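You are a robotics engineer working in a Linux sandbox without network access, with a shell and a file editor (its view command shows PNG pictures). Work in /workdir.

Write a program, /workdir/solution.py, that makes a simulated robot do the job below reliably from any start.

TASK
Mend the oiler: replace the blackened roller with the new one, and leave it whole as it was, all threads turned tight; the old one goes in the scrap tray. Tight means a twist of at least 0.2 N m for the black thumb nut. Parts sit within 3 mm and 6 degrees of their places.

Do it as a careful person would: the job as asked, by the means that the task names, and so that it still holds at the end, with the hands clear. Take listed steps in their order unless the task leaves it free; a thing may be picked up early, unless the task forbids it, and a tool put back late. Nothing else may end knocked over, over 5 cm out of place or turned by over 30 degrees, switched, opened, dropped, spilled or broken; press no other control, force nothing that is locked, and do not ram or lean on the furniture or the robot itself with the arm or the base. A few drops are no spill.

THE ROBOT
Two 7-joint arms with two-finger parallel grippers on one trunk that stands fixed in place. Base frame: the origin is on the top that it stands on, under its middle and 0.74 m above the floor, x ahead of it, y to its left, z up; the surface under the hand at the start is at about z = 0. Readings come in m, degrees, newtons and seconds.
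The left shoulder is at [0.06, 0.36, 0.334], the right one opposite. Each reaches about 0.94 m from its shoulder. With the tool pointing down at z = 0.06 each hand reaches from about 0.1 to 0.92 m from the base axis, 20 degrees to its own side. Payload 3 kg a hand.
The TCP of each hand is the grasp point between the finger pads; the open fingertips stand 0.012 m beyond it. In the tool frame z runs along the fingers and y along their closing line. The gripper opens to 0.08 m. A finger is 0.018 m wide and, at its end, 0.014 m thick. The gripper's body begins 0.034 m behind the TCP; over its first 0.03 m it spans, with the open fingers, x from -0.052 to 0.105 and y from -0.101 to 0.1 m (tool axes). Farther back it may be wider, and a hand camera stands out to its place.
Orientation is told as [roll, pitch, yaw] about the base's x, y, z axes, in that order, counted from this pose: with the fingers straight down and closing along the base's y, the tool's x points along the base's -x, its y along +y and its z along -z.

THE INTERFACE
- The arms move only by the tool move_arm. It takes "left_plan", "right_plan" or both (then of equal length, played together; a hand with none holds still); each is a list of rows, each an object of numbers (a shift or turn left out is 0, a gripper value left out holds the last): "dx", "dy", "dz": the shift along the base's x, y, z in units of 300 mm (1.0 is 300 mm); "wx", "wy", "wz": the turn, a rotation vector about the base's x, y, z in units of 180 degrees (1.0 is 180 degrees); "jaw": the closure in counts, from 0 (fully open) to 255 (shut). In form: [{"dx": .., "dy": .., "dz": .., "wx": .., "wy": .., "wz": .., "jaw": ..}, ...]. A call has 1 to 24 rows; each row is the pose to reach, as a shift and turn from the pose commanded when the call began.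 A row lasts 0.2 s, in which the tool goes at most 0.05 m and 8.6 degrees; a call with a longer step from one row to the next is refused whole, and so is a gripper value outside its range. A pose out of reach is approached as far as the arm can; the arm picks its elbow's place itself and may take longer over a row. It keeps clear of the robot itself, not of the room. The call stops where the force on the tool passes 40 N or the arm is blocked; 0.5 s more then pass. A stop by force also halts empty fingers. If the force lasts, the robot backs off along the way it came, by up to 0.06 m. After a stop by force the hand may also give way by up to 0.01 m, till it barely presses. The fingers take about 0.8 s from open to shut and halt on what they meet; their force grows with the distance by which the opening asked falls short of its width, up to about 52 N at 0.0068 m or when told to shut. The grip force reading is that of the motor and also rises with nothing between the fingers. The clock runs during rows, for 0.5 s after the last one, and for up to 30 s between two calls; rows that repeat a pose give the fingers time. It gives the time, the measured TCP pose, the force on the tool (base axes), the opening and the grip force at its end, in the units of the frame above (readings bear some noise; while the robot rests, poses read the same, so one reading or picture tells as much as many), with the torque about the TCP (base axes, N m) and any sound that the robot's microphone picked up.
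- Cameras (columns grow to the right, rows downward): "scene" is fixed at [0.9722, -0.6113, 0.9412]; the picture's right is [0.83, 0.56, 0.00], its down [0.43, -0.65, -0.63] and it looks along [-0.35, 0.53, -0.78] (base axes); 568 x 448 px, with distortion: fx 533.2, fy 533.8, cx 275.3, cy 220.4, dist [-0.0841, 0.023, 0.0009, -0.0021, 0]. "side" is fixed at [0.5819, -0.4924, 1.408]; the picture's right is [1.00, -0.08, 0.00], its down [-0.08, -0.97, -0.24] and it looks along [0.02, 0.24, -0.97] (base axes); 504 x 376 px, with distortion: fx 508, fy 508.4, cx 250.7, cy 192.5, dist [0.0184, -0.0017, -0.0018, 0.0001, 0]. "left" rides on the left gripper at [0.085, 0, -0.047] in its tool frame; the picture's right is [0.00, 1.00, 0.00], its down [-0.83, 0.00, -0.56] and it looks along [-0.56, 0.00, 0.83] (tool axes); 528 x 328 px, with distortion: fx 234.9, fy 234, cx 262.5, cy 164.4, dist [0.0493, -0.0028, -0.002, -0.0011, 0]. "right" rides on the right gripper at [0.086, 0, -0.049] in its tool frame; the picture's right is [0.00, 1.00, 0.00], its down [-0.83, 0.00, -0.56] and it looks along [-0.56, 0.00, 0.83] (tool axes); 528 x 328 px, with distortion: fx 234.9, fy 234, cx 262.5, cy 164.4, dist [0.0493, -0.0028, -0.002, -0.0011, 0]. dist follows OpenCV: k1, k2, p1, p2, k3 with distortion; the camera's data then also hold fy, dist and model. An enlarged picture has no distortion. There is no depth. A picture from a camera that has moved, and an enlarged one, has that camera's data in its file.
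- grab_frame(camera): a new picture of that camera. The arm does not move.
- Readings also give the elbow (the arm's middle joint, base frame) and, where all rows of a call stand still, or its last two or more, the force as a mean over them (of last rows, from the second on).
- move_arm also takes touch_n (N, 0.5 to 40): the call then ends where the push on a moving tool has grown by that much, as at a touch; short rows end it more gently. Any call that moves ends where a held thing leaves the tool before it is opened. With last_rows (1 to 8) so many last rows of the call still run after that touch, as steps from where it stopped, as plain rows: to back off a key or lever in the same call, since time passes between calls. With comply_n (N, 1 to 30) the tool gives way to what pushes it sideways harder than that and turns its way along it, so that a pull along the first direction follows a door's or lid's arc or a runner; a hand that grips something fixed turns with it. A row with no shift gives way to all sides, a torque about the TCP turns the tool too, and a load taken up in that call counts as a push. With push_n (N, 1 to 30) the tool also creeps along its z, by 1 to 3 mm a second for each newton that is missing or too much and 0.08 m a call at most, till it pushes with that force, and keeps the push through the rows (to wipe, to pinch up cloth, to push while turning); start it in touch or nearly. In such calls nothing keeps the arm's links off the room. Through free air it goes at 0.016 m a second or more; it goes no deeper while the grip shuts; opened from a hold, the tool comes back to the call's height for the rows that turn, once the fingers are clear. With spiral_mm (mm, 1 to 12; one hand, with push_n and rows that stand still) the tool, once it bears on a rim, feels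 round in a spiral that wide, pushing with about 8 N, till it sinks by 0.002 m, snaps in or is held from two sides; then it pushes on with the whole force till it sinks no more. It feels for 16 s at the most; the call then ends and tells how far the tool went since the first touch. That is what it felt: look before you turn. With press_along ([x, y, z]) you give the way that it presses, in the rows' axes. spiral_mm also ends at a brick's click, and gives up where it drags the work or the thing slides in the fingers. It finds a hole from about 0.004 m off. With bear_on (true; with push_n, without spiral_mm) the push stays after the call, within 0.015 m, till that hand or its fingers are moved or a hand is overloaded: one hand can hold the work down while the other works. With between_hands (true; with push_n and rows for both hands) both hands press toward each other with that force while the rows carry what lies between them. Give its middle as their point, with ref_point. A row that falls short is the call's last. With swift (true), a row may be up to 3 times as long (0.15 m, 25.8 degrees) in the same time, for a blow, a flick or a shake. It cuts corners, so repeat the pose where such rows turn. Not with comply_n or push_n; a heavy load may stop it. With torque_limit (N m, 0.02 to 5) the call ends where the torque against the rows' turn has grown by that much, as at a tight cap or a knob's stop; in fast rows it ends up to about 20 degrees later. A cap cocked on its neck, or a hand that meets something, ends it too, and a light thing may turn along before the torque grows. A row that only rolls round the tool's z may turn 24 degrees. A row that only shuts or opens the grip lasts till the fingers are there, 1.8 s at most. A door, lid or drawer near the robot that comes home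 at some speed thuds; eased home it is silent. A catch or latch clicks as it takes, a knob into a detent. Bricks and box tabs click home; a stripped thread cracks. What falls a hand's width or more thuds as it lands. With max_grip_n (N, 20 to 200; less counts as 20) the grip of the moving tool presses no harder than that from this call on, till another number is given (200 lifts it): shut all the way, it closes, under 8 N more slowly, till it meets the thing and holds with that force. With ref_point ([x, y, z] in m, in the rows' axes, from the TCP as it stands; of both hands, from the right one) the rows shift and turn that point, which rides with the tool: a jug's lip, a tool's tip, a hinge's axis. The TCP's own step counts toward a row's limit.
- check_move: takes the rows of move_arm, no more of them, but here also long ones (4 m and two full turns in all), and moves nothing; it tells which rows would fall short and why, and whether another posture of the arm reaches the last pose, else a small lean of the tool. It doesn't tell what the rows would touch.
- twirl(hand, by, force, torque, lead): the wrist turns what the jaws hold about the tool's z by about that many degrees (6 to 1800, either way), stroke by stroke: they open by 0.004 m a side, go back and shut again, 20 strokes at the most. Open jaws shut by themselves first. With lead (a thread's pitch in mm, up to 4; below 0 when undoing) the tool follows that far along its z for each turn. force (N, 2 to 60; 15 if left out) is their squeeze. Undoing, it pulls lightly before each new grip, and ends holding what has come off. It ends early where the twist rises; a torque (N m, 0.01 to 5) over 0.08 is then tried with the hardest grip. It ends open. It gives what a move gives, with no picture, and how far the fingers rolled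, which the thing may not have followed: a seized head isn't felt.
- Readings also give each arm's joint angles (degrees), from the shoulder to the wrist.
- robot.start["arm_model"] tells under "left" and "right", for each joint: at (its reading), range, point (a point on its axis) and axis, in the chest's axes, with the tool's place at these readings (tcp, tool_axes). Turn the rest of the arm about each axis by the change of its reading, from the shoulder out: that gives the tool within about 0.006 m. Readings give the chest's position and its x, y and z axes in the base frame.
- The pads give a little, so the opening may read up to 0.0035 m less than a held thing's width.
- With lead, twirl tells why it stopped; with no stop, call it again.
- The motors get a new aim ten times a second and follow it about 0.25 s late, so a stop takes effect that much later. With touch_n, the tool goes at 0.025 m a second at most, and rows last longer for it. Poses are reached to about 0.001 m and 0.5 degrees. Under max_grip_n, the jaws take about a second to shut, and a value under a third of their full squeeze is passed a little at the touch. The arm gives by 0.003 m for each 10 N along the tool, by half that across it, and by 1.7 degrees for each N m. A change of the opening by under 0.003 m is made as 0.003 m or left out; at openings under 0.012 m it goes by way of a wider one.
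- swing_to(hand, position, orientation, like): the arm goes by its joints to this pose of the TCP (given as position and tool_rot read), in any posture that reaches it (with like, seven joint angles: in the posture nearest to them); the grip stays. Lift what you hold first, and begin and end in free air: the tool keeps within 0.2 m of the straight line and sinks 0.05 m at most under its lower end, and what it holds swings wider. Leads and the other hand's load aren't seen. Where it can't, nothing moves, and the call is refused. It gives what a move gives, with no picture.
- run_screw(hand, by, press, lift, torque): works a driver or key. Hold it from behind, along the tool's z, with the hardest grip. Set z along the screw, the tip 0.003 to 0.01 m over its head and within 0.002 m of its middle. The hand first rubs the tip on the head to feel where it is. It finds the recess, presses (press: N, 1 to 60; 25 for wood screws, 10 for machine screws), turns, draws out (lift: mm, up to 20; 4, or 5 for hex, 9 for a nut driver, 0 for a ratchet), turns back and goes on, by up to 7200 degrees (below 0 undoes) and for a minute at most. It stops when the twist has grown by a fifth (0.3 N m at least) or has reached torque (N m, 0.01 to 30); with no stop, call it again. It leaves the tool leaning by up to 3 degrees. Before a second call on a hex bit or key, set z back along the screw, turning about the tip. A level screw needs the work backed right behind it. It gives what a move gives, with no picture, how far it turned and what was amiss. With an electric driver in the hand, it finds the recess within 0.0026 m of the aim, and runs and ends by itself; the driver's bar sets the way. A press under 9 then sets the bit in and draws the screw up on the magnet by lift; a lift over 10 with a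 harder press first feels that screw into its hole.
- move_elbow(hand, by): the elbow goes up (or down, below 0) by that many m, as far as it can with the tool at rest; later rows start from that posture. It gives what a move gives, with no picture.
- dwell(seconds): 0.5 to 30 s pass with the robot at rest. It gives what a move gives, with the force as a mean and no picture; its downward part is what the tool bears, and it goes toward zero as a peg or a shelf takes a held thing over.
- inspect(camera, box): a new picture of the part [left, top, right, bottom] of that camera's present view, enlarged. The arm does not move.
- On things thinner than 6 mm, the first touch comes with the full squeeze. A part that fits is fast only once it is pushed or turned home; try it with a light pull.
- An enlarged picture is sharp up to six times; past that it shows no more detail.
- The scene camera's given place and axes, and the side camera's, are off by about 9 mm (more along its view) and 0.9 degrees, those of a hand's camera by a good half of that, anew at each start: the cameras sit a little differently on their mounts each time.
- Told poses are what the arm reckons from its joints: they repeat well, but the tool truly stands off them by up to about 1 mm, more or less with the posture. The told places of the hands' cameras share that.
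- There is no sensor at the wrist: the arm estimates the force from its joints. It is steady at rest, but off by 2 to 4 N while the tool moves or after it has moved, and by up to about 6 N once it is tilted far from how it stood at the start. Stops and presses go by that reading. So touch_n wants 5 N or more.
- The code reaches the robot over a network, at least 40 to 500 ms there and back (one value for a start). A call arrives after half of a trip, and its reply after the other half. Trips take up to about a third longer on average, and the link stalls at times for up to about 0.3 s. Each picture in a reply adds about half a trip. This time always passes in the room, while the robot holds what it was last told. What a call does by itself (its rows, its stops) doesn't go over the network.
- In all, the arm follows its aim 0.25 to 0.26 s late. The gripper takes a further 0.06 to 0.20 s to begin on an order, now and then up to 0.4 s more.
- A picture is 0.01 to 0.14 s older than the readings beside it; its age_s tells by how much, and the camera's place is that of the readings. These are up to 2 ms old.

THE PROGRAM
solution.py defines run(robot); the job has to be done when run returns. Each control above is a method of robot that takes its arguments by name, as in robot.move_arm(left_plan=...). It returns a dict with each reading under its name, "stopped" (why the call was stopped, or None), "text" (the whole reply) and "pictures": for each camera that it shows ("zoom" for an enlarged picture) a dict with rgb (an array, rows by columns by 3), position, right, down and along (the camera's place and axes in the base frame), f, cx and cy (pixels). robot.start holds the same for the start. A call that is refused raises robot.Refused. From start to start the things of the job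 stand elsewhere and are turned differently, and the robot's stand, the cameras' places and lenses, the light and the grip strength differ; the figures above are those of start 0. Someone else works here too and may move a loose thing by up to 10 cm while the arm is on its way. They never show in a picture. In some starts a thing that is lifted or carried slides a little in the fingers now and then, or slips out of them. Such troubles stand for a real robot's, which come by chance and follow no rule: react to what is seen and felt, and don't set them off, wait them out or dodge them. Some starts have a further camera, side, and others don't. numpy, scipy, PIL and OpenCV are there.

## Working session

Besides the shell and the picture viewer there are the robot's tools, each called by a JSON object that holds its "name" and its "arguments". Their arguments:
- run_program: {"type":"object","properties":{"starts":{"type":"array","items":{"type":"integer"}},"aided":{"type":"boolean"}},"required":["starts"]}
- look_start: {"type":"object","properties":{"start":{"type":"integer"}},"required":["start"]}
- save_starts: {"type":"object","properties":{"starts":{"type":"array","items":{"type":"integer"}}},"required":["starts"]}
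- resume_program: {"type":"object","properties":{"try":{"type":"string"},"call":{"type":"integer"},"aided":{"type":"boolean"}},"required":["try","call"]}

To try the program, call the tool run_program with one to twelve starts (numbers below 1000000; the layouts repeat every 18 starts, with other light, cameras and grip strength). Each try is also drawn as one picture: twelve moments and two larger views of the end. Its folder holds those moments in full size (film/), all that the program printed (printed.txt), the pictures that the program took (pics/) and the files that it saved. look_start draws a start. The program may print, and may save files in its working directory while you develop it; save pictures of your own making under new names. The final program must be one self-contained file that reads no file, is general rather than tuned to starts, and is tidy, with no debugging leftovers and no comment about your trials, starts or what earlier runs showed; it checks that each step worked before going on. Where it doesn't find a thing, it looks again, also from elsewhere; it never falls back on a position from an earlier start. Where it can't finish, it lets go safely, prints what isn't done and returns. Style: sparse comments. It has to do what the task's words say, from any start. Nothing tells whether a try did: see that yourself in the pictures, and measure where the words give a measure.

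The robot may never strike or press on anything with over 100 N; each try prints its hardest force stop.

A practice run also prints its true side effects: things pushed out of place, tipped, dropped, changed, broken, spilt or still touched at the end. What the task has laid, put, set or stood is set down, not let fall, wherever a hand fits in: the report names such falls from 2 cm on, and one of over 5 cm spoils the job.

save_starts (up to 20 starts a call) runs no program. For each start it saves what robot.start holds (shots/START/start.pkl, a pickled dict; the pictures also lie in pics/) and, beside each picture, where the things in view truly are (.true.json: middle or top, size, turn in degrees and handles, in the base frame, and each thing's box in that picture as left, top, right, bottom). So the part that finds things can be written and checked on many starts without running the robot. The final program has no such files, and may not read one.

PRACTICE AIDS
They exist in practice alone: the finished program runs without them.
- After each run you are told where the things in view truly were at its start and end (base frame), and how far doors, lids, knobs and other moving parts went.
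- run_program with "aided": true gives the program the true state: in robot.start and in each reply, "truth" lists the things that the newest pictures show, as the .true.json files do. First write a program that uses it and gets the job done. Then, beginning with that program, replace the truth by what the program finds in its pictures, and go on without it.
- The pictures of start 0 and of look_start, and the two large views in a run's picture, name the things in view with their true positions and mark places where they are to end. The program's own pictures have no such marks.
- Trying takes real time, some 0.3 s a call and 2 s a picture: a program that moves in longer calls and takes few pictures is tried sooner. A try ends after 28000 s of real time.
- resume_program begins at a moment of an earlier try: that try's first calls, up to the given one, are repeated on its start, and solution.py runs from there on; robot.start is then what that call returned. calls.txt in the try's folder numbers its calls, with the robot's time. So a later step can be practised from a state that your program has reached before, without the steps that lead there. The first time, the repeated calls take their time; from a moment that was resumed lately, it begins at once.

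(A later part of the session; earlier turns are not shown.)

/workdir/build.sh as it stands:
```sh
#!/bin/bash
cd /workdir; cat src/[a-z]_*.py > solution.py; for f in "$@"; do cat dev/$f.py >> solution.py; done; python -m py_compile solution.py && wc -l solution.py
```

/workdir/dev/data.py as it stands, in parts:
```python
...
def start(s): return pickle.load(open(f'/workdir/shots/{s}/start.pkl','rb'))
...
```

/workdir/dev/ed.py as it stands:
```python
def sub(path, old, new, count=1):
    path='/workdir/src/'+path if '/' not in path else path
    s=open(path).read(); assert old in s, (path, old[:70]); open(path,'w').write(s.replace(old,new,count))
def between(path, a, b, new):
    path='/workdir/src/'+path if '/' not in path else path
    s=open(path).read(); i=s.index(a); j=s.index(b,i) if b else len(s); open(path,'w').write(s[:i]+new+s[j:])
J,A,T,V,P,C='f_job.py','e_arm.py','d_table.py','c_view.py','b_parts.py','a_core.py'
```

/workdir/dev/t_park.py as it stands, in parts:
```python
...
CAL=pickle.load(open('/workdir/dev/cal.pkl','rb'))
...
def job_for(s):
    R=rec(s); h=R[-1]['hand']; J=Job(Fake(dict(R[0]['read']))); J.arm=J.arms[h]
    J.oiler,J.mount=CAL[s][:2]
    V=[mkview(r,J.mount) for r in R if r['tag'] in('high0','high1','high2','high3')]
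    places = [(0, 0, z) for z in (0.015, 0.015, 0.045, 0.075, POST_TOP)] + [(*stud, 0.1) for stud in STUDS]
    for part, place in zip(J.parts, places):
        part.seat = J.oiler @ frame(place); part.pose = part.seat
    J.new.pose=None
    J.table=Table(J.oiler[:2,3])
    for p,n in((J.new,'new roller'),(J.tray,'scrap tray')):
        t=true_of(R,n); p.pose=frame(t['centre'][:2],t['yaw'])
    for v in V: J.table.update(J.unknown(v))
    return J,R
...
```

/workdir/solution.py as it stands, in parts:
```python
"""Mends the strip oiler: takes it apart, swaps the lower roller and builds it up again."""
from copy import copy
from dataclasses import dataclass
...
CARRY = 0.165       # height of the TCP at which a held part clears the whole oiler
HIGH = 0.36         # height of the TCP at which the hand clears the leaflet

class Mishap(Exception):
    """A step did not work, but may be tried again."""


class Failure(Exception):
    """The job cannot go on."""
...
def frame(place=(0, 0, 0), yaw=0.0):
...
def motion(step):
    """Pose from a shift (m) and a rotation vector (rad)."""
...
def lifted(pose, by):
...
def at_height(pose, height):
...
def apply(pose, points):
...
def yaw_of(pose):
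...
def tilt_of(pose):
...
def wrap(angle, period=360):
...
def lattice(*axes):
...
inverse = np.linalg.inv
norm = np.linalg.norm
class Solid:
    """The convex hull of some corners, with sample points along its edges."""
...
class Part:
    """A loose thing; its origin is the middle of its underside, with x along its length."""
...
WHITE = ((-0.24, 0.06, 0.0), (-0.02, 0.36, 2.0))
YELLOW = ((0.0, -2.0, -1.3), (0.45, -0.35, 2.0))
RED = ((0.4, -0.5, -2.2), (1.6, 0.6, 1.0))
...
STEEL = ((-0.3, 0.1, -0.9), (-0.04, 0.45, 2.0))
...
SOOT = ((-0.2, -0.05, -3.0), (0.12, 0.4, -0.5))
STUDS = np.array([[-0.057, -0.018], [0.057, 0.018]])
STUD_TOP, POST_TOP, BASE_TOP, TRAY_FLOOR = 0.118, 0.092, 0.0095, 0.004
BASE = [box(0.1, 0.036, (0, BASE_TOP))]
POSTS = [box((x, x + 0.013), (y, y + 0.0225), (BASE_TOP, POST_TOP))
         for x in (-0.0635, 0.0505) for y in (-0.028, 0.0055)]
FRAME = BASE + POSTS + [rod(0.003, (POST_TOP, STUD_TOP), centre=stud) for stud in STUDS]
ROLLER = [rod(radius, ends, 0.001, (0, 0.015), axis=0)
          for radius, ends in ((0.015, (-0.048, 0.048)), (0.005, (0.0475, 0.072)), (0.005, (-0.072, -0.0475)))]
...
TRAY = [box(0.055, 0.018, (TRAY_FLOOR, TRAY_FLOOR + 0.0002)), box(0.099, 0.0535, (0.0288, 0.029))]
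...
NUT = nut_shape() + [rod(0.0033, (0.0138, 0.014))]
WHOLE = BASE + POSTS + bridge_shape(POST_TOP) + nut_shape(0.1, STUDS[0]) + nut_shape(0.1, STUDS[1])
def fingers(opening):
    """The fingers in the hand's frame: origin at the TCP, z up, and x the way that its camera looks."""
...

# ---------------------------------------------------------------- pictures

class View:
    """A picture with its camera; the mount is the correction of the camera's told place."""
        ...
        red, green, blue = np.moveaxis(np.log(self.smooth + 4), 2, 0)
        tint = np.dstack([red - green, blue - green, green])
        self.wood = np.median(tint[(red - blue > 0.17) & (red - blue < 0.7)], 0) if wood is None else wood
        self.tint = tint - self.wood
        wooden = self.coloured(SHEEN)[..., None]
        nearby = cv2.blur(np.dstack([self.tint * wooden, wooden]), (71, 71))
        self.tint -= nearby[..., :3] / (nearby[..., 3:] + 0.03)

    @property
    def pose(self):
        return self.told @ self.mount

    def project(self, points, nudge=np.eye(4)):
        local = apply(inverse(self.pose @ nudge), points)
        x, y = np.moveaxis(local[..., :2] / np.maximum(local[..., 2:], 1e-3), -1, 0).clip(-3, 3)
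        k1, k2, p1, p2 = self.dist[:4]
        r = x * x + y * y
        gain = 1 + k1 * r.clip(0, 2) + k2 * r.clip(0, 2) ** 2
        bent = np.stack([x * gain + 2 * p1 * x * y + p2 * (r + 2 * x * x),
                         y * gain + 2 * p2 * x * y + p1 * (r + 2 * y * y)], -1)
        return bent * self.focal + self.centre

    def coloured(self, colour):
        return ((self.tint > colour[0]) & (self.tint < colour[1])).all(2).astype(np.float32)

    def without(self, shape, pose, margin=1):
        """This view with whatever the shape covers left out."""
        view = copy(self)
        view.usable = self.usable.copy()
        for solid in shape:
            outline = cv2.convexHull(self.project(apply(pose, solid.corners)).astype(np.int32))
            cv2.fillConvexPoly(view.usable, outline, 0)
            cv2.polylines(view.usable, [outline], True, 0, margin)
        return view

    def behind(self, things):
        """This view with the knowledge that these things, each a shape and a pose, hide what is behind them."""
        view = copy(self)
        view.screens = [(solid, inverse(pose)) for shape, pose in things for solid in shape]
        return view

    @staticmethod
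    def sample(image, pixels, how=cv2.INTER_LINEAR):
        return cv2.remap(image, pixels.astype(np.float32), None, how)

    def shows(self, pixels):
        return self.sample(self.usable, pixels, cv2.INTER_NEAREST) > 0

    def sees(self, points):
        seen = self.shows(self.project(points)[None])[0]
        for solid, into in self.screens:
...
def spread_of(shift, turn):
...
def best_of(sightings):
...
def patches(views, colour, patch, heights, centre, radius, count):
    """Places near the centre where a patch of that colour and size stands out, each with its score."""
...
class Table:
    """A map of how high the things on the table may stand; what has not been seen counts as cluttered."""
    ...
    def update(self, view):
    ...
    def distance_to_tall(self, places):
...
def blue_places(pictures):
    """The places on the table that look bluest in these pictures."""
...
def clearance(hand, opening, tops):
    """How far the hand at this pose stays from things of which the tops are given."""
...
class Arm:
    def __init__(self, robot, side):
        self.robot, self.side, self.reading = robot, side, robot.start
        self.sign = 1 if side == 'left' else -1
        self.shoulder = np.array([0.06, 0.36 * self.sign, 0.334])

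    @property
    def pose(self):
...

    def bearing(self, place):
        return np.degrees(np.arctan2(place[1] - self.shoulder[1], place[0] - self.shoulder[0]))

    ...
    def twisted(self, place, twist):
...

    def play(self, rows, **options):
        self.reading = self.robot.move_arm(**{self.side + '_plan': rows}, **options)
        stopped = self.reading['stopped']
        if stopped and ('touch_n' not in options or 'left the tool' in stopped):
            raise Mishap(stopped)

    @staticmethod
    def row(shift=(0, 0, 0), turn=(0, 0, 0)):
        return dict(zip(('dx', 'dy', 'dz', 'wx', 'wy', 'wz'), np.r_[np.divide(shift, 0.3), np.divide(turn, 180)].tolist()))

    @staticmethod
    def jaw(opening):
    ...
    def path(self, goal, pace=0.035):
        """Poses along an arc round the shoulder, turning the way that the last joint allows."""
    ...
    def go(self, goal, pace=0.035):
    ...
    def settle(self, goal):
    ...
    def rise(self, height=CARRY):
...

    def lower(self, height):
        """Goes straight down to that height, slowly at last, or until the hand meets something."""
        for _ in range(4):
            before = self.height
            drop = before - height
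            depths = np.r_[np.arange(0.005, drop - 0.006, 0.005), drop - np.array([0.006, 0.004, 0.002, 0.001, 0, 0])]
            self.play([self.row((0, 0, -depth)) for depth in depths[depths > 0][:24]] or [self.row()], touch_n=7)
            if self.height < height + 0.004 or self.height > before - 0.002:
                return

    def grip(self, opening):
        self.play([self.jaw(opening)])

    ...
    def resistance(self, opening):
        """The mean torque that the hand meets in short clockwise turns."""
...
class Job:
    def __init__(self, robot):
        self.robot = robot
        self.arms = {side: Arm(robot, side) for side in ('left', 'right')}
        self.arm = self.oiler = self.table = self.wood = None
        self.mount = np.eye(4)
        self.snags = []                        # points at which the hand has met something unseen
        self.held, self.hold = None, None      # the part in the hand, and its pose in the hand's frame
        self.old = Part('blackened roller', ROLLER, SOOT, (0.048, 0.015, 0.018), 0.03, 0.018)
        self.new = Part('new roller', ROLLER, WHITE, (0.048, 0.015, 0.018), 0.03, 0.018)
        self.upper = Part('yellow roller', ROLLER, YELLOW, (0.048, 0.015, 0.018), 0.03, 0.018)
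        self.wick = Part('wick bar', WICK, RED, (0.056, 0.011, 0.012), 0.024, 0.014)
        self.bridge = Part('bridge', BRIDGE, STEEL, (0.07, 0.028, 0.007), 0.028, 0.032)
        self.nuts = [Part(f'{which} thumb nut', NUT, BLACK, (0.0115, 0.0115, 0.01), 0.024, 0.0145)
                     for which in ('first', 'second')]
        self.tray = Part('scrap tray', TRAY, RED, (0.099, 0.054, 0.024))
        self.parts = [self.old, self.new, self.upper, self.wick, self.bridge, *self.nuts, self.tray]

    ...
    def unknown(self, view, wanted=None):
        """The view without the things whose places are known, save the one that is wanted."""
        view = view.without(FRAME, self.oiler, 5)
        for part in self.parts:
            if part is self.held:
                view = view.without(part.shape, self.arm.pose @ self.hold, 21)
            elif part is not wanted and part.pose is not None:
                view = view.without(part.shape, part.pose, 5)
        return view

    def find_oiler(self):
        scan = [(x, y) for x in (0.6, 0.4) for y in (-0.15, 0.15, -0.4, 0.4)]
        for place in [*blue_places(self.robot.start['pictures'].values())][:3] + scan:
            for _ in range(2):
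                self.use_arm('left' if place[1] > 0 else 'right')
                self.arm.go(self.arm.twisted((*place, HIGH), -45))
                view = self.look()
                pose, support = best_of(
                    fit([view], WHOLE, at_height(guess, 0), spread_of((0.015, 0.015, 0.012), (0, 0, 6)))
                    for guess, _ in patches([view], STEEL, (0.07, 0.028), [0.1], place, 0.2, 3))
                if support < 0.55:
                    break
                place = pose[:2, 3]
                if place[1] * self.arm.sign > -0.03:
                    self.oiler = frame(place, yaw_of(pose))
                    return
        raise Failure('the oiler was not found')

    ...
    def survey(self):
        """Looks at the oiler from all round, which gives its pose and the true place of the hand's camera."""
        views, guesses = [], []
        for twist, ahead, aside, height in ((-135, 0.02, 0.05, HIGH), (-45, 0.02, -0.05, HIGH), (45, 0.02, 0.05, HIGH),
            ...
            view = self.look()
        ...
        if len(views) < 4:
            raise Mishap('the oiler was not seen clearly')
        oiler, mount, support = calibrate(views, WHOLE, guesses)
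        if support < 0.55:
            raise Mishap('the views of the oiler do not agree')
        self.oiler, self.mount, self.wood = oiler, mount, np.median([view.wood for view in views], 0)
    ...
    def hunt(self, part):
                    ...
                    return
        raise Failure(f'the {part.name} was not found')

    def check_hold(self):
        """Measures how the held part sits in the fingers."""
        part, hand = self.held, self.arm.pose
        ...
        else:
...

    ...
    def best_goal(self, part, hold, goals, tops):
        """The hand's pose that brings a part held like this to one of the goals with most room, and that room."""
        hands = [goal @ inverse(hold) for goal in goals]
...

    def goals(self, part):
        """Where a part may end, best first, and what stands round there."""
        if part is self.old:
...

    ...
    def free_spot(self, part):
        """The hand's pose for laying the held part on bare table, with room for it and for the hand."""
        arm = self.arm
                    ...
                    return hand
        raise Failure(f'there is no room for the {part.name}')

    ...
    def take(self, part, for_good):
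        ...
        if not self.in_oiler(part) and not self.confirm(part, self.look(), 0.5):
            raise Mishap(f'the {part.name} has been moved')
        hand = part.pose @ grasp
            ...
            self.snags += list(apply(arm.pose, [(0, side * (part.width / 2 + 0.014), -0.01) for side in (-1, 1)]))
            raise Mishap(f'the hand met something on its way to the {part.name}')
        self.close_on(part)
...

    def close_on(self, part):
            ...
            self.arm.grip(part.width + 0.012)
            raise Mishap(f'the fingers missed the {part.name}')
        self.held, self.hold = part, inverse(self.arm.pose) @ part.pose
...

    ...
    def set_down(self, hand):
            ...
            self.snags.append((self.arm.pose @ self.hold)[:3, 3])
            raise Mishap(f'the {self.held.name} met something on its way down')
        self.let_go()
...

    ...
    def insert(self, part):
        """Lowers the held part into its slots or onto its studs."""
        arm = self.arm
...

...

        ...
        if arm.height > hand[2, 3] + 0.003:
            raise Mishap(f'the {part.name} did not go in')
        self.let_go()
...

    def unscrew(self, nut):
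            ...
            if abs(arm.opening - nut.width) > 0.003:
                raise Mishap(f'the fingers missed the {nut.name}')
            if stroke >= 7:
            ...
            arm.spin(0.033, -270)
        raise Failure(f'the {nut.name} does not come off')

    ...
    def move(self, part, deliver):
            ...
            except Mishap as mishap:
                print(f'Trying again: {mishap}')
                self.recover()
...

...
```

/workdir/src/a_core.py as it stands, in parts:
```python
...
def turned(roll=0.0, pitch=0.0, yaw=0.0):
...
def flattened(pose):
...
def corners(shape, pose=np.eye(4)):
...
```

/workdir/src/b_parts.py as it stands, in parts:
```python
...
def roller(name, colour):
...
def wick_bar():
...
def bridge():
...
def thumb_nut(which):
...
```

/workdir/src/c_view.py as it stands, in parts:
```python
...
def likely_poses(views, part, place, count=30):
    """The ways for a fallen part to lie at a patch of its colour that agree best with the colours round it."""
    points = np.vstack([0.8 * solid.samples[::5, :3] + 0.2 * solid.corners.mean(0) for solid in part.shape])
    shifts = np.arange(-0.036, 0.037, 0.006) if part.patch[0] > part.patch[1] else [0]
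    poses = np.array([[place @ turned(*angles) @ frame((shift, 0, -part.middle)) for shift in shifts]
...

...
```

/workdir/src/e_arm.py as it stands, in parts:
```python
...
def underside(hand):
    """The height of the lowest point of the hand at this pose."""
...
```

View /tmp/a.png

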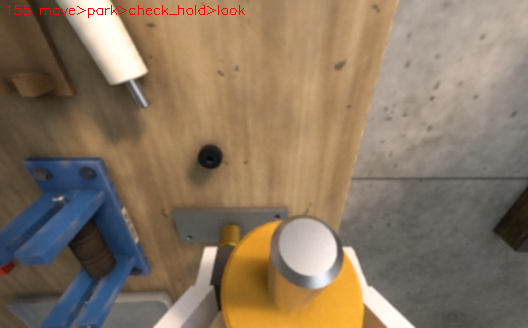

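```bash
cd /workdir; cat > src/f_job.py <<'E'


# ---------------------------------------------------------------- what is known of the bench

class Bench:
    """The things of the job, where they are, and the looking that keeps this up to date."""

    def __init__(self, robot):
        self.robot = robot
        self.arms = {side: Arm(robot, side) for side in ('left', 'right')}
        self.arm = self.oiler = self.table = self.wood = None
        self.mount = np.eye(4)
        self.snags = []                        # points at which the hand has met something unseen
        self.held, self.hold = None, None      # the part in the hand, and its pose in the hand's frame
        self.old, self.new = roller('blackened roller', SOOT), roller('new roller', WHITE)
        self.upper, self.wick, self.bridge = roller('yellow roller', YELLOW), wick_bar(), bridge()
        self.nuts = [thumb_nut('first'), thumb_nut('second')]
        self.tray = Part('scrap tray', RED, TRAY, (0.099, 0.054), 0.024)
        self.parts = [self.old, self.new, self.upper, self.wick, self.bridge, *self.nuts, self.tray]

    def things(self, *but):
        """The shapes and poses of what is known to stand about."""
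        return [(FRAME, self.oiler)] + [(p.shape, p.pose) for p in self.parts if p.pose is not None and p not in but]

    def obstacles(self, centre, radius, known=None):
        """The tops of all that stands near a place; the oiler and the known part count by their shapes alone."""
        tops = self.table.tops()
        for shape, pose in [(BASE, self.oiler)] + ([(known.shape, known.pose)] if known else []):
            into = inverse(flattened(pose))
            outline, points = corners(shape, into @ pose)[:, :2], apply(into, tops)[:, :2]
            tops = tops[((points < outline.min(0) - 0.017) | (points > outline.max(0) + 0.017)).any(1)]
        edges = [apply(pose, solid.samples[::3, :3]) for shape, pose in self.things() for solid in shape]
        tops = np.vstack([tops, *self.snags, *edges])
        return tops[norm(tops[:, :2] - centre[:2], axis=1) < radius]

    def travel(self, goal, height=CARRY):
        """Brings the hand over a goal, high enough for it and its load, and higher past anything tall."""
        arm = self.arm
        load = corners(self.held.shape, self.hold) if self.held else np.zeros((1, 3))
        hang = max(pose[2, 3] - min(underside(pose), apply(pose, load)[:, 2].min()) for pose in arm.path(goal))
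        top = max(corners(*thing)[:, 2].max() for thing in self.things())
        goal = at_height(goal, max(height, top + hang + 0.008))
        arm.rise(goal[2, 3])
        gaps = self.table.distance_to_tall([pose[:3, 3] for pose in arm.path(goal)])
        if gaps.min() < min(0.14, gaps[0], gaps[-1]) - 0.01 and goal[2, 3] < HIGH:
            arm.rise(HIGH)
            arm.go(at_height(goal, HIGH))
        arm.go(goal)

    def look(self):
        arm = self.arm
        view = View(self.robot.grab_frame(camera=arm.side)['pictures'][arm.side], self.mount, self.wood)
        return view.without(fingers(arm.opening), arm.pose)

    def circle(self, centre, height):
        """Four views of a place, from all round."""
        arm, views = self.arm, []
        outward = centre - arm.shoulder[:2]
        place = arm.shoulder[:2] + outward * np.clip(norm(outward), 0.36, 0.72) / norm(outward)
        if self.table.distance_to_tall([place])[0] < 0.13:
            height = max(height, 0.3)
        for twist in sorted((-135, -45, 45, 135), reverse=bool(arm.twist(arm.pose) > 0)):
            self.travel(arm.twisted(place, twist), height)
            views.append(self.look())
        return views

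    def unknown(self, view, wanted=None):
        """The view without the things whose places are known, save the one that is wanted."""
        for shape, pose in self.things(wanted):
            view = view.without(shape, pose, 5)
        return view.without(self.held.shape, self.arm.pose @ self.hold, 21) if self.held else view

    def use_arm(self, side):
        if self.arm is not self.arms[side]:
            idle = self.arms['left' if side == 'right' else 'right']
            idle.rise(HIGH + 0.05)
            idle.go(frame((0.38, 0.5 * idle.sign, 0.45)))
            self.arm = self.arms[side]
            self.arm.grip(0.08)
        self.arm.rise(HIGH)

    def find_oiler(self):
        scan = [(x, y) for x in (0.6, 0.4) for y in (-0.15, 0.15, -0.4, 0.4)]
        for place in [*blue_places(self.robot.start['pictures'].values())][:3] + scan:
            for _ in range(2):
                self.use_arm('left' if place[1] > 0 else 'right')
                self.arm.go(self.arm.twisted((*place, HIGH), -45))
                views = [self.look()]
                pose, support = best_of(
                    fit(views, WHOLE, at_height(guess, 0), spread_of((0.015, 0.015, 0.012), (0, 0, 6)))
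                    for guess, _ in patches(views, STEEL, (0.07, 0.028), [0.1], place, 0.2, 3))
                if support < 0.55:
                    break
                place = pose[:2, 3]
                if place[1] * self.arm.sign > -0.03:
                    return flattened(pose)
        raise Mishap('the oiler was not found')

    def survey(self):
        """Looks at the oiler from all round, which gives its pose and the true place of the hand's camera."""
        rough, views, guesses = self.find_oiler(), [], []
        for twist, ahead, aside, height in ((-135, 0.02, 0.05, HIGH), (-45, 0.02, -0.05, HIGH), (45, 0.02, 0.05, HIGH),
                                            (135, 0.02, -0.05, HIGH), (135, 0, 0.03, 0.21), (45, 0.02, -0.03, 0.21),
                                            (-45, 0, 0.03, 0.21), (-135, 0.02, -0.03, 0.21)):
            self.arm.go(self.arm.twisted((*rough[:2, 3], height), twist) @ frame((-ahead, aside)))
            view = self.look()
            guess, support = fit([view], WHOLE, rough, spread_of((0.018, 0.018, 0.012), (0, 0, 3)), 5)
            if support > 0.55:
                views.append(view)
                guesses.append(guess)
        if len(views) < 4:
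            raise Mishap('the oiler was not seen clearly')
        oiler, mount, support = calibrate(views, WHOLE, guesses)
        if support < 0.55:
            raise Mishap('the views of the oiler do not agree')
        self.oiler, self.mount, self.wood = oiler, mount, np.median([view.wood for view in views], 0)
        places = [(0, 0, z) for z in (0.015, 0.015, 0.045, 0.075, POST_TOP)] + [(*stud, 0.1) for stud in STUDS]
        for part, place in zip(self.parts, places):
            part.seat = oiler @ frame(place)
            part.pose = None if part is self.new else part.seat
        self.table = Table(oiler[:2, 3])
        missing = [part for part in (self.tray, self.new) if not self.recognise(part, views[:4], oiler[:2, 3], 0.5)]
        for view in views[:4]:
            self.table.update(self.unknown(view))
        for part in missing:
            self.locate(part)
        return True

    def recognise(self, part, views, centre, radius):
        """Takes the best sighting of a part on the table as its pose, if it is good enough."""
        pose, quality = best_of(seen for view in views for seen in find(self.unknown(view, part), part, centre, radius))
        if quality < (0.56 if part is self.tray else 0.66):
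            return False
        part.pose = pose
        return True

    def confirm(self, part, view, enough):
        """Measures a part anew where it is thought to stand."""
        spread = spread_of((0.004, 0.004, 0), (0, 0, 0 if part in self.nuts else 2))
        pose, support = fit([view], part.shape, part.pose, spread)
        if support > enough:
            part.pose = pose
        return support > enough

    def spots(self, part, views, centre, radius, count):
        """Places at any height where the views show the part's colour."""
        for other in self.parts:
            if other is not part and other.colour is part.colour and other.pose is not None:
                views = [view.without(other.shape, other.pose, 3) for view in views]
        heights = np.arange(0.005, 0.135, 0.005 if radius < 0.2 else 0.01)
        return [place for place, _ in patches(views, part.colour, part.patch, heights, centre, radius, count)]

    def examine(self, part, centre):
        """Measures from close by how a part lies near a place, if it does."""
        things = self.things(part, self.tray)
        views = [view.behind(things) for view in self.circle(centre, 0.21)]
        guesses = [] if part.pose is None else [part.pose]
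        for place in self.spots(part, views, centre, 0.12, 2):
            guesses += likely_poses(views, part, place)
        pose, support = identify(views, part, guesses + [part.seat] * (part not in self.nuts), things)
        if support < 0.56:
            return False
        part.place(pose)
        for view in views:
            self.table.update(self.unknown(view))
        return True

    def locate(self, part):
        """Looks for a part however it lies: where it was last, then from high up all round."""
        centres = [self.oiler[:2, 3] + (x, y * self.arm.sign) for x, y in ((0, 0), (0.15, 0.25), (-0.2, 0.25), (-0.2, -0.2))]
        if part.pose is not None:
            if part is not self.tray and self.examine(part, part.pose[:2, 3]):
                return
            centres.insert(0, part.pose[:2, 3])
        for centre in centres:
            views = self.circle(centre, HIGH)
            if part is self.tray:
                found = self.recognise(part, views, centre, 0.4)
            else:
                found = any(self.examine(part, place[:2, 3]) for place in self.spots(part, views, centre, 0.35, 3))
            if found:
                return
        raise Failure(f'the {part.name} was not found')

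    def check_hold(self):
        """Measures how the held part sits in the fingers."""
        part, hand, views = self.held, self.arm.pose, [self.look()]
        shape = [Solid(apply(self.hold, solid.corners)) for solid in part.shape]
        turn = (1, 5, 8) if part is self.bridge else 0 if part in self.nuts and tilt_of(self.hold) < 3 else (0, 6, 1)
        for pitches, enough in (([0], 0.5), (range(-50, 51, 10), 0.6)):
            pose, support = best_of(fit(views, shape, hand @ turned(pitch=pitch), spread_of((0.007, 0.001, 0.007), turn), 5)
                                    for pitch in pitches)
            if support > enough:
                self.hold = inverse(hand) @ pose @ self.hold
                return


# ---------------------------------------------------------------- where to grip and where to lay things

class Planner(Bench):
    def margin(self, hand, part, tops):
        slack = min(self.arm.slack(hand), self.arm.slack(at_height(hand, CARRY)) + 0.005)
        return min(slack, clearance(hand, part.width + 0.012, tops)) if slack > 0 else slack - 0.02

    def grasps(self, part):
        """The ways to take an upright part, as the hand's pose in the part's frame, each with its cost."""
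        top = (0, 0, part.grasp)
        if part in self.nuts:
            return [(frame(top, yaw), 0) for yaw in range(0, 360, 30)]
        if part is self.bridge:
            return [(frame(top, yaw), 0 if yaw % 180 == 90 else 0.02) for yaw in range(0, 360, 45)]
        leans = (0, -12, 12, -22, 22, -32, 32) if part.shape is ROLLER and part.on_table else (0,)
        return [(frame(top, yaw) @ frame((-shift, 0, 0)) @ turned(pitch=lean), 0.03 * abs(shift - 0.008) + abs(lean) / 5000)
                for yaw in (0, 180) for shift in np.arange(-0.036, 0.037, 0.004) for lean in leans]

    def righting_grasps(self, part):
        """The ways to take a part that lies anyhow; those after which it can be set upright cost least."""
        if part.long:
            ways = lattice(np.arange(-0.036, 0.037, 0.012), (0, 90), (0, 180))
        else:
            uphill = np.degrees(np.arctan2(part.pose[2, 1], part.pose[2, 0]))
            ways = lattice([0], [0], uphill + np.arange(0, 360, 30))
        floor = corners(part.shape, part.pose)[:, 2].min()
        for shift, roll, yaw in ways:
            for lean in range(-180, 180, 5):
                hand = part.pose @ frame((shift, 0, part.middle)) @ turned(roll, 0, yaw) @ turned(pitch=lean)
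                lift = max(floor + 0.002 - underside(hand), 0)
                if abs(hand[2, 1]) < 0.3 and tilt_of(hand) < STEEPEST and lift < 0.015:
                    grasp = inverse(part.pose) @ lifted(hand, lift)
                    yield grasp, (self.laying(part, inverse(grasp))[1] + 0.03 * abs(shift) + 0.01 * abs(hand[2, 1])
                                  + 0.2 * lift + min(abs(lean), 30) / 10000)

    def best_goal(self, part, hold, goals, tops):
        """The hand's pose that brings a part held like this to one of the goals with most room, and that room."""
        hands = [goal @ inverse(hold) for goal in goals]
        steepest = STEEPEST if part is self.old else 6
        margins = [self.margin(hand, part, tops) if tilt_of(hand) < steepest else -0.05 for hand in hands]
        best = np.argmax([min(margin, 0.006) - 1e-5 * k for k, margin in enumerate(margins)])
        return hands[best], margins[best]

    def goals(self, part):
        """Where a part may end, best first, and what stands round there."""
        if part is self.old:
            goals = [self.tray.pose @ frame((x, 0, TRAY_FLOOR), yaw) for x in (0, -0.01, 0.01) for yaw in (0, 180)]
            return goals, self.obstacles(self.tray.pose[:2, 3], 0.2, self.tray)
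        goals = [part.seat @ frame(yaw=yaw) for yaw in ((0, 180) if part is self.new else (0,))]
        return goals, np.vstack([apply(self.oiler, solid.samples[::2, :3]) for solid in FRAME])

    def aim(self, part):
        """The hand's pose that brings the held part to its goal, or None if that takes another grip."""
        if part in self.nuts:
            hand = self.arm.twisted(part.seat[:3, 3], 135) @ frame(-self.hold[:3, 3])
            return lifted(hand, THREAD) if tilt_of(self.hold) < 3 else None
        hand, margin = self.best_goal(part, self.hold, *self.goals(part))
        return hand if margin > 0.001 else None

    def plan_grasp(self, part, for_good):
        tops = self.obstacles(part.pose[:2, 3], 0.17, part)
        goals = self.goals(part) if for_good and part not in self.nuts else None
        grasps = self.grasps(part) if part.seated or part.on_table else self.righting_grasps(part)
        best, best_merit = None, -np.inf
        for grasp, cost in sorted(grasps, key=lambda option: option[1]):
            if best_merit > 0.06 - cost:
                break
            hand = part.pose @ grasp
            here = self.margin(hand, part, tops)
            there = self.best_goal(part, inverse(grasp), *goals)[1] if goals and here > -0.01 else 0.006 * (not goals)
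            merit = 10 * min(here, 0.003) + np.clip(here, 0, 0.006) + 0.018 * (there > 0.002) + np.clip(there, -0.02, 0.006)
            merit -= cost + abs(self.arm.twist(hand) - self.arm.twist(self.arm.pose)) / 2e5
            if merit > best_merit:
                best, best_merit = grasp, merit
        if best is None:
            raise Failure(f'the {part.name} cannot be gripped as it lies')
        return best

    def laying(self, part, hold):
        """The hand's pose over the origin that sets a part held like this down as upright as may be, and its cost."""
        if part in self.nuts:
            hold = hold @ frame(yaw=np.degrees(np.arctan2(-hold[1, 0], hold[1, 1])))
        points = corners(part.shape, hold)
        for pitch, give in part.rests:
            exact = turned(pitch=pitch) @ inverse(hold)
            axis = np.cross(exact[:3, 2], (0, 0, 1))
            for tilt in range(0, give + 1, 5):
                hand = at_height(motion(np.r_[0, 0, 0, axis * np.radians(tilt) / (norm(axis) + 1e-9)]) @ exact, 0)
                touch = -apply(hand, points)[:, 2].min()
                drop = max(-underside(hand) - touch, 0)
                if tilt_of(hand) < STEEPEST and drop < 0.005:
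                    hand = inverse(flattened(hand)) @ at_height(hand, touch + drop)
                    return hand, 0.008 * (pitch != 0) + tilt / 10000 + 0.5 * drop
        return frame((0, 0, max(-points[:, 2].min(), 0.013))), 0.02

    def free_spot(self, part):
        """The hand's pose for laying the held part on bare table, with room for it and for the hand."""
        arm, opening = self.arm, part.width + 0.012
        laying = self.laying(part, self.hold)[0]
        wanted = 0.045 if tilt_of(laying @ self.hold) < 5 else 0.09
        tops = self.obstacles(self.oiler[:2, 3], 0.8)
        anything = KDTree(tops[:, :2])
        low, high = corners(part.shape).min(0), corners(part.shape).max(0)
        feet = np.vstack([apply(self.hold, lattice(np.linspace(low[0], high[0], 7), *zip(low[1:], high[1:]))),
                          [(0, side * (opening / 2 + 0.014), 0) for side in (-1, 1)]])
        places = self.oiler[:3, 3] + lattice(*[np.arange(-0.42, 0.43, 0.015)] * 2, [0])
        places = places[places[:, 0] > 0.28]
        awkward = np.maximum(np.abs(norm(places[:, :2] - arm.shoulder[:2], axis=1) - 0.54) - 0.13, 0)
        cost = (0.06 * norm(places - self.oiler[:3, 3], axis=1) + 0.5 * awkward
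                + 0.4 * np.maximum(0.2 - self.table.distance_to_tall(places), 0))
        options = []
        for turn in range(-135, 181, 45):
            hand = frame(yaw=yaw_of(arm.pose) + turn) @ laying
            room = anything.query((places[:, None] + apply(hand, feet))[..., :2])[0].min(1)
            for k in np.flatnonzero(room > 0.008):
                pose = frame(places[k]) @ hand
                strain = abs(turn) / 30000 + max(abs(arm.twist(pose)) - 115, 0) / 500
                options.append((cost[k] + strain - min(room[k], wanted), pose))
        options.sort(key=lambda option: option[0])
        for enough, spare in ((0.02, 0.004), (0.005, 0.001)):
            for _, hand in options:
                near = tops[anything.query_ball_point(hand[:2, 3], 0.2)]
                high = near[:, 2] > 0.05
                again = frame((*apply(hand @ self.hold, (0, 0, part.middle))[:2], part.grasp), yaw_of(hand))
                if all(min(arm.slack(pose), clearance(pose, opening, near[high])) > enough
                       and clearance(pose, opening, near[~high]) > spare for pose in (hand, again)):
                    return hand
        raise Failure(f'there is no room for the {part.name}')


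# ---------------------------------------------------------------- the job

class Job(Planner):
    def approach(self, part, for_good):
        """Brings the hand over a part, looking at it on the way; gives the grasp."""
        grasp = self.plan_grasp(part, for_good)
        self.travel(part.pose @ grasp)
        if part.on_table:
            view = self.look()
            if self.confirm(part, view, 0.6):
                self.table.update(self.unknown(view))
            else:
                self.locate(part)
            grasp = self.plan_grasp(part, for_good)
            self.travel(part.pose @ grasp)
        return grasp

    def take(self, part, for_good):
        arm, opening = self.arm, part.width + 0.012
        grasp = self.approach(part, for_good)
        arm.grip(opening)
        tops = self.obstacles(part.pose[:2, 3], 0.17, part)
        hover = next((height for height in np.arange(0.04, 0.14, 0.01)
                      if clearance(lifted(part.pose @ grasp, height), opening, tops) > 0.015), 0.14)
        arm.go(lifted(part.pose @ grasp, hover))
        if part.on_table and not self.confirm(part, self.look(), 0.45):
            raise Mishap(f'the {part.name} has been moved')
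        hand = part.pose @ grasp
        arm.settle(lifted(hand, hover))
        if not arm.lower(hand[2, 3]):
            self.snags += list(apply(arm.pose, [(0, side * (opening / 2 + 0.008), -0.01) for side in (-1, 1)]))
            raise Mishap(f'the hand met something on its way to the {part.name}')
        arm.grip(0)
        if not part.width - (0.004 if tilt_of(grasp) < STEEPEST else 0.014) < arm.opening < part.width + 0.003:
            raise Mishap(f'the fingers missed the {part.name}')
        hold = inverse(arm.pose) @ part.pose
        self.lift(part, frame((0, -apply(hold, (0, 0, part.middle))[1])) @ hold)

    def unscrew(self, nut):
        arm = self.arm
        hand = lifted(arm.twisted(nut.seat[:3, 3], -135), nut.grasp)
        self.reach_round(hand)
        for stroke in range(14):
            arm.spin(0, 270, LEAD)
            if abs(arm.opening - nut.width) > 0.003:
                raise Mishap(f'the fingers missed the {nut.name}')
            if stroke >= 7:
                before = arm.height
                arm.play([arm.row((0, 0, 0.003))] * 2)
                if arm.height > before + 0.0015:
                    return self.lift(nut, frame((0, 0, -nut.grasp)))
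                arm.play([arm.row((0, 0, -0.003))])
            arm.spin(LOOSE, -270)
        raise Failure(f'the {nut.name} does not come off')

    def reach_round(self, hand):
        """Brings the open fingers down round a nut on its stud."""
        self.travel(hand)
        self.arm.grip(LOOSE + 0.002)
        self.arm.settle(lifted(hand, 0.03))
        if not self.arm.lower(hand[2, 3]):
            raise Mishap('the hand met something on its way to the stud')

    def lift(self, part, hold):
        self.held, self.hold, part.pose = part, hold, None
        self.arm.load = self.arm.opening
        self.arm.rise()

    def pick(self, part, for_good):
        if part in self.nuts and part.seated:
            self.unscrew(part)
        elif self.held is not part:
            self.take(part, for_good)

    def let_go(self):
        arm, part = self.arm, self.held
        part.pose, self.held, arm.load = arm.pose @ self.hold, None, None
        arm.grip(part.width + 0.009)
        arm.rise()

    def set_down(self, hand):
        self.arm.go(lifted(hand, 0.045))
        if not self.arm.lower(hand[2, 3], 0.002):
            self.snags.append((self.arm.pose @ self.hold)[:3, 3])
            raise Mishap(f'the {self.held.name} met something on its way down')
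        self.let_go()

    def park(self, part):
        hand = self.free_spot(part)
        self.travel(hand)
        self.check_hold()
        self.set_down(flattened(hand) @ self.laying(part, self.hold)[0])
        if tilt_of(part.pose) < 4:
            part.pose = flattened(part.pose)
        else:
            part.lost = True

    def scrap(self, part):
        arm, tray = self.arm, self.tray
        stands = [arm.twisted((*tray.pose[:2, 3], 0.22), twist) @ frame((-0.02, aside))
                  for twist in range(-135, 136, 15) for aside in (-0.15, 0.15)]
        tops = self.obstacles(tray.pose[:2, 3], 0.4)
        self.travel(max(stands, key=lambda stand: min(self.margin(stand, part, tops), 0.04)
                        - 0.1 * norm(stand[:2, 3] - self.oiler[:2, 3])), 0.22)
        if not self.recognise(tray, [self.look()], tray.pose[:2, 3], 0.25):
            self.locate(tray)
        if (hand := self.aim(part)) is not None:
            self.travel(hand)
            self.check_hold()
        if (hand := self.aim(part)) is not None:
            self.set_down(hand)
            pose, support = fit([self.look()], part.shape, part.pose, spread_of((0.008, 0.008, 0.002), (0, 0, 5)))
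            part.pose, part.lost = (pose, False) if support > 0.65 else (part.pose, True)

    def insert(self, part):
        """Lowers the held part into its slots or onto its studs."""
        arm, studs = self.arm, part is self.bridge or part in self.nuts
        entry = (STUD_TOP if studs else POST_TOP) + 0.008 - part.seat[2, 3] - THREAD * (part in self.nuts)
        hand = self.aim(part)
        self.travel(hand)
        arm.go(lifted(hand, entry))
        self.check_hold()
        if (hand := self.aim(part)) is None:
            return
        arm.settle(lifted(hand, entry))
        home = arm.lower(hand[2, 3], 0.002)
        if not home and studs:
            arm.feel_in()
            home = arm.lower(hand[2, 3], 0.002)
        if not home:
            raise Mishap(f'the {part.name} did not go in')
        self.let_go()
        part.pose = part.seat
        part.lost = self.seat_offset(part) is None

    def seat_offset(self, part):
        """How high over its seat a part is seen, or None if it is not seen there."""
        view = self.look() if part.seat[2, 3] >= POST_TOP else self.look().without(POSTS, self.oiler)
        spread = spread_of((0.001, 0.001, 0.008), 0) if part in self.nuts else spread_of(0.003, (0, 2, 2))
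        pose, support = fit([view], part.shape, part.seat, spread)
        return pose[2, 3] - part.seat[2, 3] if support > 0.52 else None

    def tighten(self, nut):
        """Runs a nut down its stud with a light grip, and turns on with a hard one until the fingers slip."""
        arm = self.arm
        over = lifted(arm.twisted(nut.seat[:3, 3], 135), nut.grasp)
        self.travel(over)
        offset = self.seat_offset(nut)
        if offset is None:
            nut.lost = True
            return False
        strokes = round(THREAD / LEAD) if offset > 0.003 else 2
        self.reach_round(lifted(over, strokes * LEAD))
        for _ in range(strokes):
            arm.spin(nut.width - 0.002, -270, -LEAD)
            arm.spin(LOOSE, 270)
        arm.spin(nut.width - 0.002, -270)
        arm.spin(LOOSE, 200)
        idle = arm.resistance(LOOSE)
        twist = arm.resistance(0) - idle
        arm.grip(LOOSE)
        arm.rise()
        offset = self.seat_offset(nut)
        return twist > 0.12 and (offset is None or offset < 0.003)

    def take_off(self, part):
        if part.on_table:
            return True
        self.pick(part, False)
        self.park(part)

    def throw_out(self, part):
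        if part.pose is not None and (np.abs(apply(inverse(self.tray.pose) @ part.pose, [
                (x, 0, 0.015) for x in (-0.072, 0.072)])) < (0.097, 0.052, 0.027)).all():
            return True
        self.pick(part, True)
        (self.park if self.aim(part) is None else self.scrap)(part)

    def put_in(self, part):
        if part.seated:
            return True
        self.pick(part, True)
        (self.park if self.aim(part) is None else self.insert)(part)

    def fasten(self, nut):
        return self.put_in(nut) and self.tighten(nut)

    def recover(self, part):
        if self.held and self.arm.slipped:
            part.pose, self.held, self.arm.load = self.arm.pose @ self.hold, None, None
        if not self.held:
            part.lost = not (part in self.nuts and part.seated)
            self.arm.grip(part.width + 0.012)
        self.arm.rise()

    def persist(self, step, part):
        """Repeats a step until it finds its work done."""
        troubled = False
        for _ in range(16):
            try:
                if troubled:
                    self.recover(part)
                    troubled = False
                if part.lost:
                    self.locate(part)
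                if step(part):
                    return
            except Mishap as mishap:
                print(f'Trying again: {mishap}')
                troubled = True
        raise Failure(f'too many tries with the {part.name}')

    def steps(self):
        stack = [self.upper, self.wick, self.bridge]
        return ([('take off', self.take_off, part) for part in self.nuts + stack[::-1]]
                + [('scrap', self.throw_out, self.old)]
                + [('put in', self.put_in, part) for part in [self.new] + stack]
                + [('fasten', self.fasten, nut) for nut in self.nuts[::-1]])

    def prepare(self):
        for _ in range(3):
            try:
                return self.survey()
            except Mishap as mishap:
                print(f'Trying again: {mishap}')
        raise Failure('the oiler could not be measured')

    def withdraw(self):
        """Lays down what is still in the hand, and takes the hand away."""
        arm = self.arm
        if self.held:
            with suppress(Mishap, Failure):
                self.park(self.held)
        if self.held:
            with suppress(Mishap):
                arm.lower(0.015)
        arm.load = None
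        with suppress(Mishap):
            arm.grip(max(arm.opening, 0.042))
            arm.rise(0.3)


def run(robot):
    job = Job(robot)
    steps = job.steps()
    try:
        job.prepare()
        while steps:
            job.persist(*steps[0][1:])
            del steps[0]
    except Failure as failure:
        print(f'Stopped, as {failure}. Not done:', ', '.join(f'{verb} the {part.name}' for verb, _, part in steps))
    job.withdraw()
E
python - <<'E'
import sys; sys.path.insert(0,'dev')
from ed import *
sub(C,"from copy import copy","from contextlib import suppress\nfrom copy import copy")
sub(C,"\n\n\nclass Mishap","\nSTEEPEST = 47       # degrees by which the hand may lean\n\n\nclass Mishap")
sub(P,"BASE = [","THREAD, LEAD, LOOSE = 0.006, 0.00075, 0.033     # a nut's whole travel, its travel in a stroke, an opening clear of it\nBASE = [")
between(P,"    @property\n    def seated","SHEEN =",'''    @property
    def long(self):
        return self.patch[0] > self.patch[1]

    @property
    def seated(self):
        return self.pose is self.seat and not self.lost

    @property
    def on_table(self):
        return self.pose is not None and self.pose[2, 3] == 0 and self.pose[2, 2] > 0.9999 and not self.lost

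    def place(self, pose):
        """Takes a measured pose, made exact where the part is in its seat or stands on the table."""
        if self.shape is ROLLER:
            spin = np.degrees(np.arctan2(pose[2, 1], pose[2, 2]))
            pose = pose @ frame((0, 0, 0.015)) @ turned(roll=-spin) @ frame((0, 0, -0.015))
        if self.pose is not None and pose[:3, 0] @ self.pose[:3, 0] < 0:
            pose = pose @ frame(yaw=180)
        if tilt_of(pose) < (12 if self.shape is NUT else 4):
            error = inverse(self.seat) @ pose
            if abs(pose[2, 3]) < 0.003:
                pose = flattened(pose)
            elif norm(error[:3, 3]) < 0.004 and (self.shape is NUT or abs(error[1, 0]) < 0.07):
                pose = self.seat
            elif self.shape is NUT:
                pose = frame(apply(pose, (0, 0, self.middle)) - (0, 0, self.middle))
        self.pose, self.lost = pose, False


''')
sub(V,"if part.patch[0] > part.patch[1] else [0]","if part.long else [0]")
sub(A,"        self.shoulder = np.array([0.06, 0.36 * self.sign, 0.334])\n","        self.shoulder = np.array([0.06, 0.36 * self.sign, 0.334])\n        self.load = None        # the width of what the fingers should be holding\n")
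sub(A,"    def bearing(self","    @property\n    def slipped(self):\n        return self.load is not None and self.opening < self.load - 0.006\n\n    def bearing(self")
between(A,"    def play(","    @staticmethod\n    def row",'''    def play(self, rows, **options):
        try:
            self.reading = self.robot.move_arm(**{self.side + '_plan': rows}, **options)
        except self.robot.Refused as refusal:
            raise Mishap(refusal) from None
        if self.slipped:
            raise Mishap('the part slipped out of the fingers')
        if self.reading['stopped'] and not options:
            raise Mishap(self.reading['stopped'])

''')
between(A,"    def lower(","    def grip(",'''    def lower(self, height, beyond=0.0):
        """Goes straight down, slowly at last; tells whether the hand got to that height before it met something."""
        for _ in range(4):
            before = self.height
            drop = before - height + beyond
            depths = np.r_[np.arange(0.005, drop - 0.006, 0.005), drop - np.array([0.006, 0.004, 0.002, 0.001, 0, 0])]
            self.play([self.row((0, 0, -depth)) for depth in depths[depths > 0][:24]] or [self.row()], touch_n=7)
            if self.height < height + 0.004 - beyond or self.height > before - 0.002:
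                break
        return self.height < height + 0.004

    def feel_in(self):
        """Feels for the hole with what bears on its rim."""
        self.play([self.row()] * 3, push_n=8, spiral_mm=3)

''')
E
cat > dev/hook.py <<'E'


# ======== development hook
import pickle as _pk, traceback as _tb, sys as _sys
_print = print
_REC = []
_STATE = dict(n=0, clock=0, truth={}, last=None)
def log(*a):
    with open('log.txt', 'a') as f: _print(*a, file=f)
def print(*a):
    log('PRINT', *a)
    _print(f"[{_STATE['n']} {_STATE['clock']}]", ' '.join(map(str, a)).replace('Trying again: ', '')[:90])
def _fmt(P): return np.r_[P[:3,3]*1000, Rotation.from_matrix(P[:3,:3]).as_euler('xyz',degrees=True)].round(1).tolist()
def _where():
    return '>'.join(f.name for f in _tb.extract_stack()[:-2] if f.name[0] != '_' and (hasattr(Job, f.name) or hasattr(Arm, f.name))).replace('persist>','').replace('>play','')
class _Proxy:
    def __init__(s, robot): s.r = robot; s.start = robot.start; s.Refused = robot.Refused
    def __getattr__(s, name):
        def call(**kw):
            r = getattr(s.r, name)(**kw); _STATE['n'] += 1; _STATE['clock'] = r.get('clock') or _STATE['clock']
            h = kw.get('camera') or ('left' if 'left_plan' in kw else 'right' if 'right_plan' in kw else _STATE['last']); _STATE['last'] = h
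            extra = [l[:150] for l in r['text'].split('\n') if any(w in l.lower() for w in ('sound', 'heard', 'short', 'microph', 'spiral', 'felt'))]
            if name == 'grab_frame': log(_STATE['n'], 'LOOK', _where())
            else: log(_STATE['n'], r.get('clock'), _where(), r.get(h+'_position'), r.get(h+'_tool_rot'), 'F', r.get(h+'_ft_force'), 'Tz', r.get(h+'_ft_torque',[0]*3)[2], 'op', r.get(h+'_opening'), r.get(h+'_finger_force'), 'J', [round(x) for x in r.get(h+'_joint angles',[])], ('STOP ' + r['stopped'][:160]) if r['stopped'] else '', *extra)
            if name == 'grab_frame':
                pic = dict(r['pictures'][h]); pic['png'] = cv2.imencode('.png', np.ascontiguousarray(pic.pop('rgb')))[1]
                J = _STATE['job']
                _REC.append(dict(n=_STATE['n'], tag=_where(), pic=pic, truth=r.get('truth'), hand=h, read={k: v for k, v in J.arm.reading.items() if k.startswith(h)}, mount=J.mount, wood=J.wood, oiler=J.oiler, held=J.held and J.held.name, hold=J.hold, poses={p.name: p.pose for p in J.parts}))
                for t in r.get('truth') or []:
                    if 'centre' in t and 'nut' not in t['name']:
                        old = _STATE['truth'].get(t['name']); _STATE['truth'][t['name']] = t
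                        if old and norm(np.subtract(old['centre'], t['centre'])) > 0.004 and any(w in t['name'] for w in ('tray', 'rest', 'leaflet')): log('   MOVED', t['name'], old['centre'], t['centre'])
                _STATE['now'] = r.get('truth') or []
            return r
        return call
def _err(part, pose):
    key = {'yellow roller': 'yellow upper', 'wick bar': 'wick'}.get(part.name, 'nut' if 'nut' in part.name else part.name)
    ts = [t for t in _STATE.get('now', []) if key in t['name'] and 'centre' in t]
    if not ts or pose is None: return ()
    t = min(ts, key=lambda t: norm(np.subtract(t['centre'][:2], pose[:2,3])))
    c = apply(pose, (0, 0, t['size'][2]/2))
    return 'err', ((c - t['centre']) @ pose[:3,:3] * 1000).round(1).tolist(), round(float(wrap(yaw_of(pose)-t['yaw'], 180)), 1), 'true', t['centre'], t['tilt']
_fit = fit
def fit(views, shape, guess, spread, tries=3):
    p, q = _fit(views, shape, guess, spread, tries)
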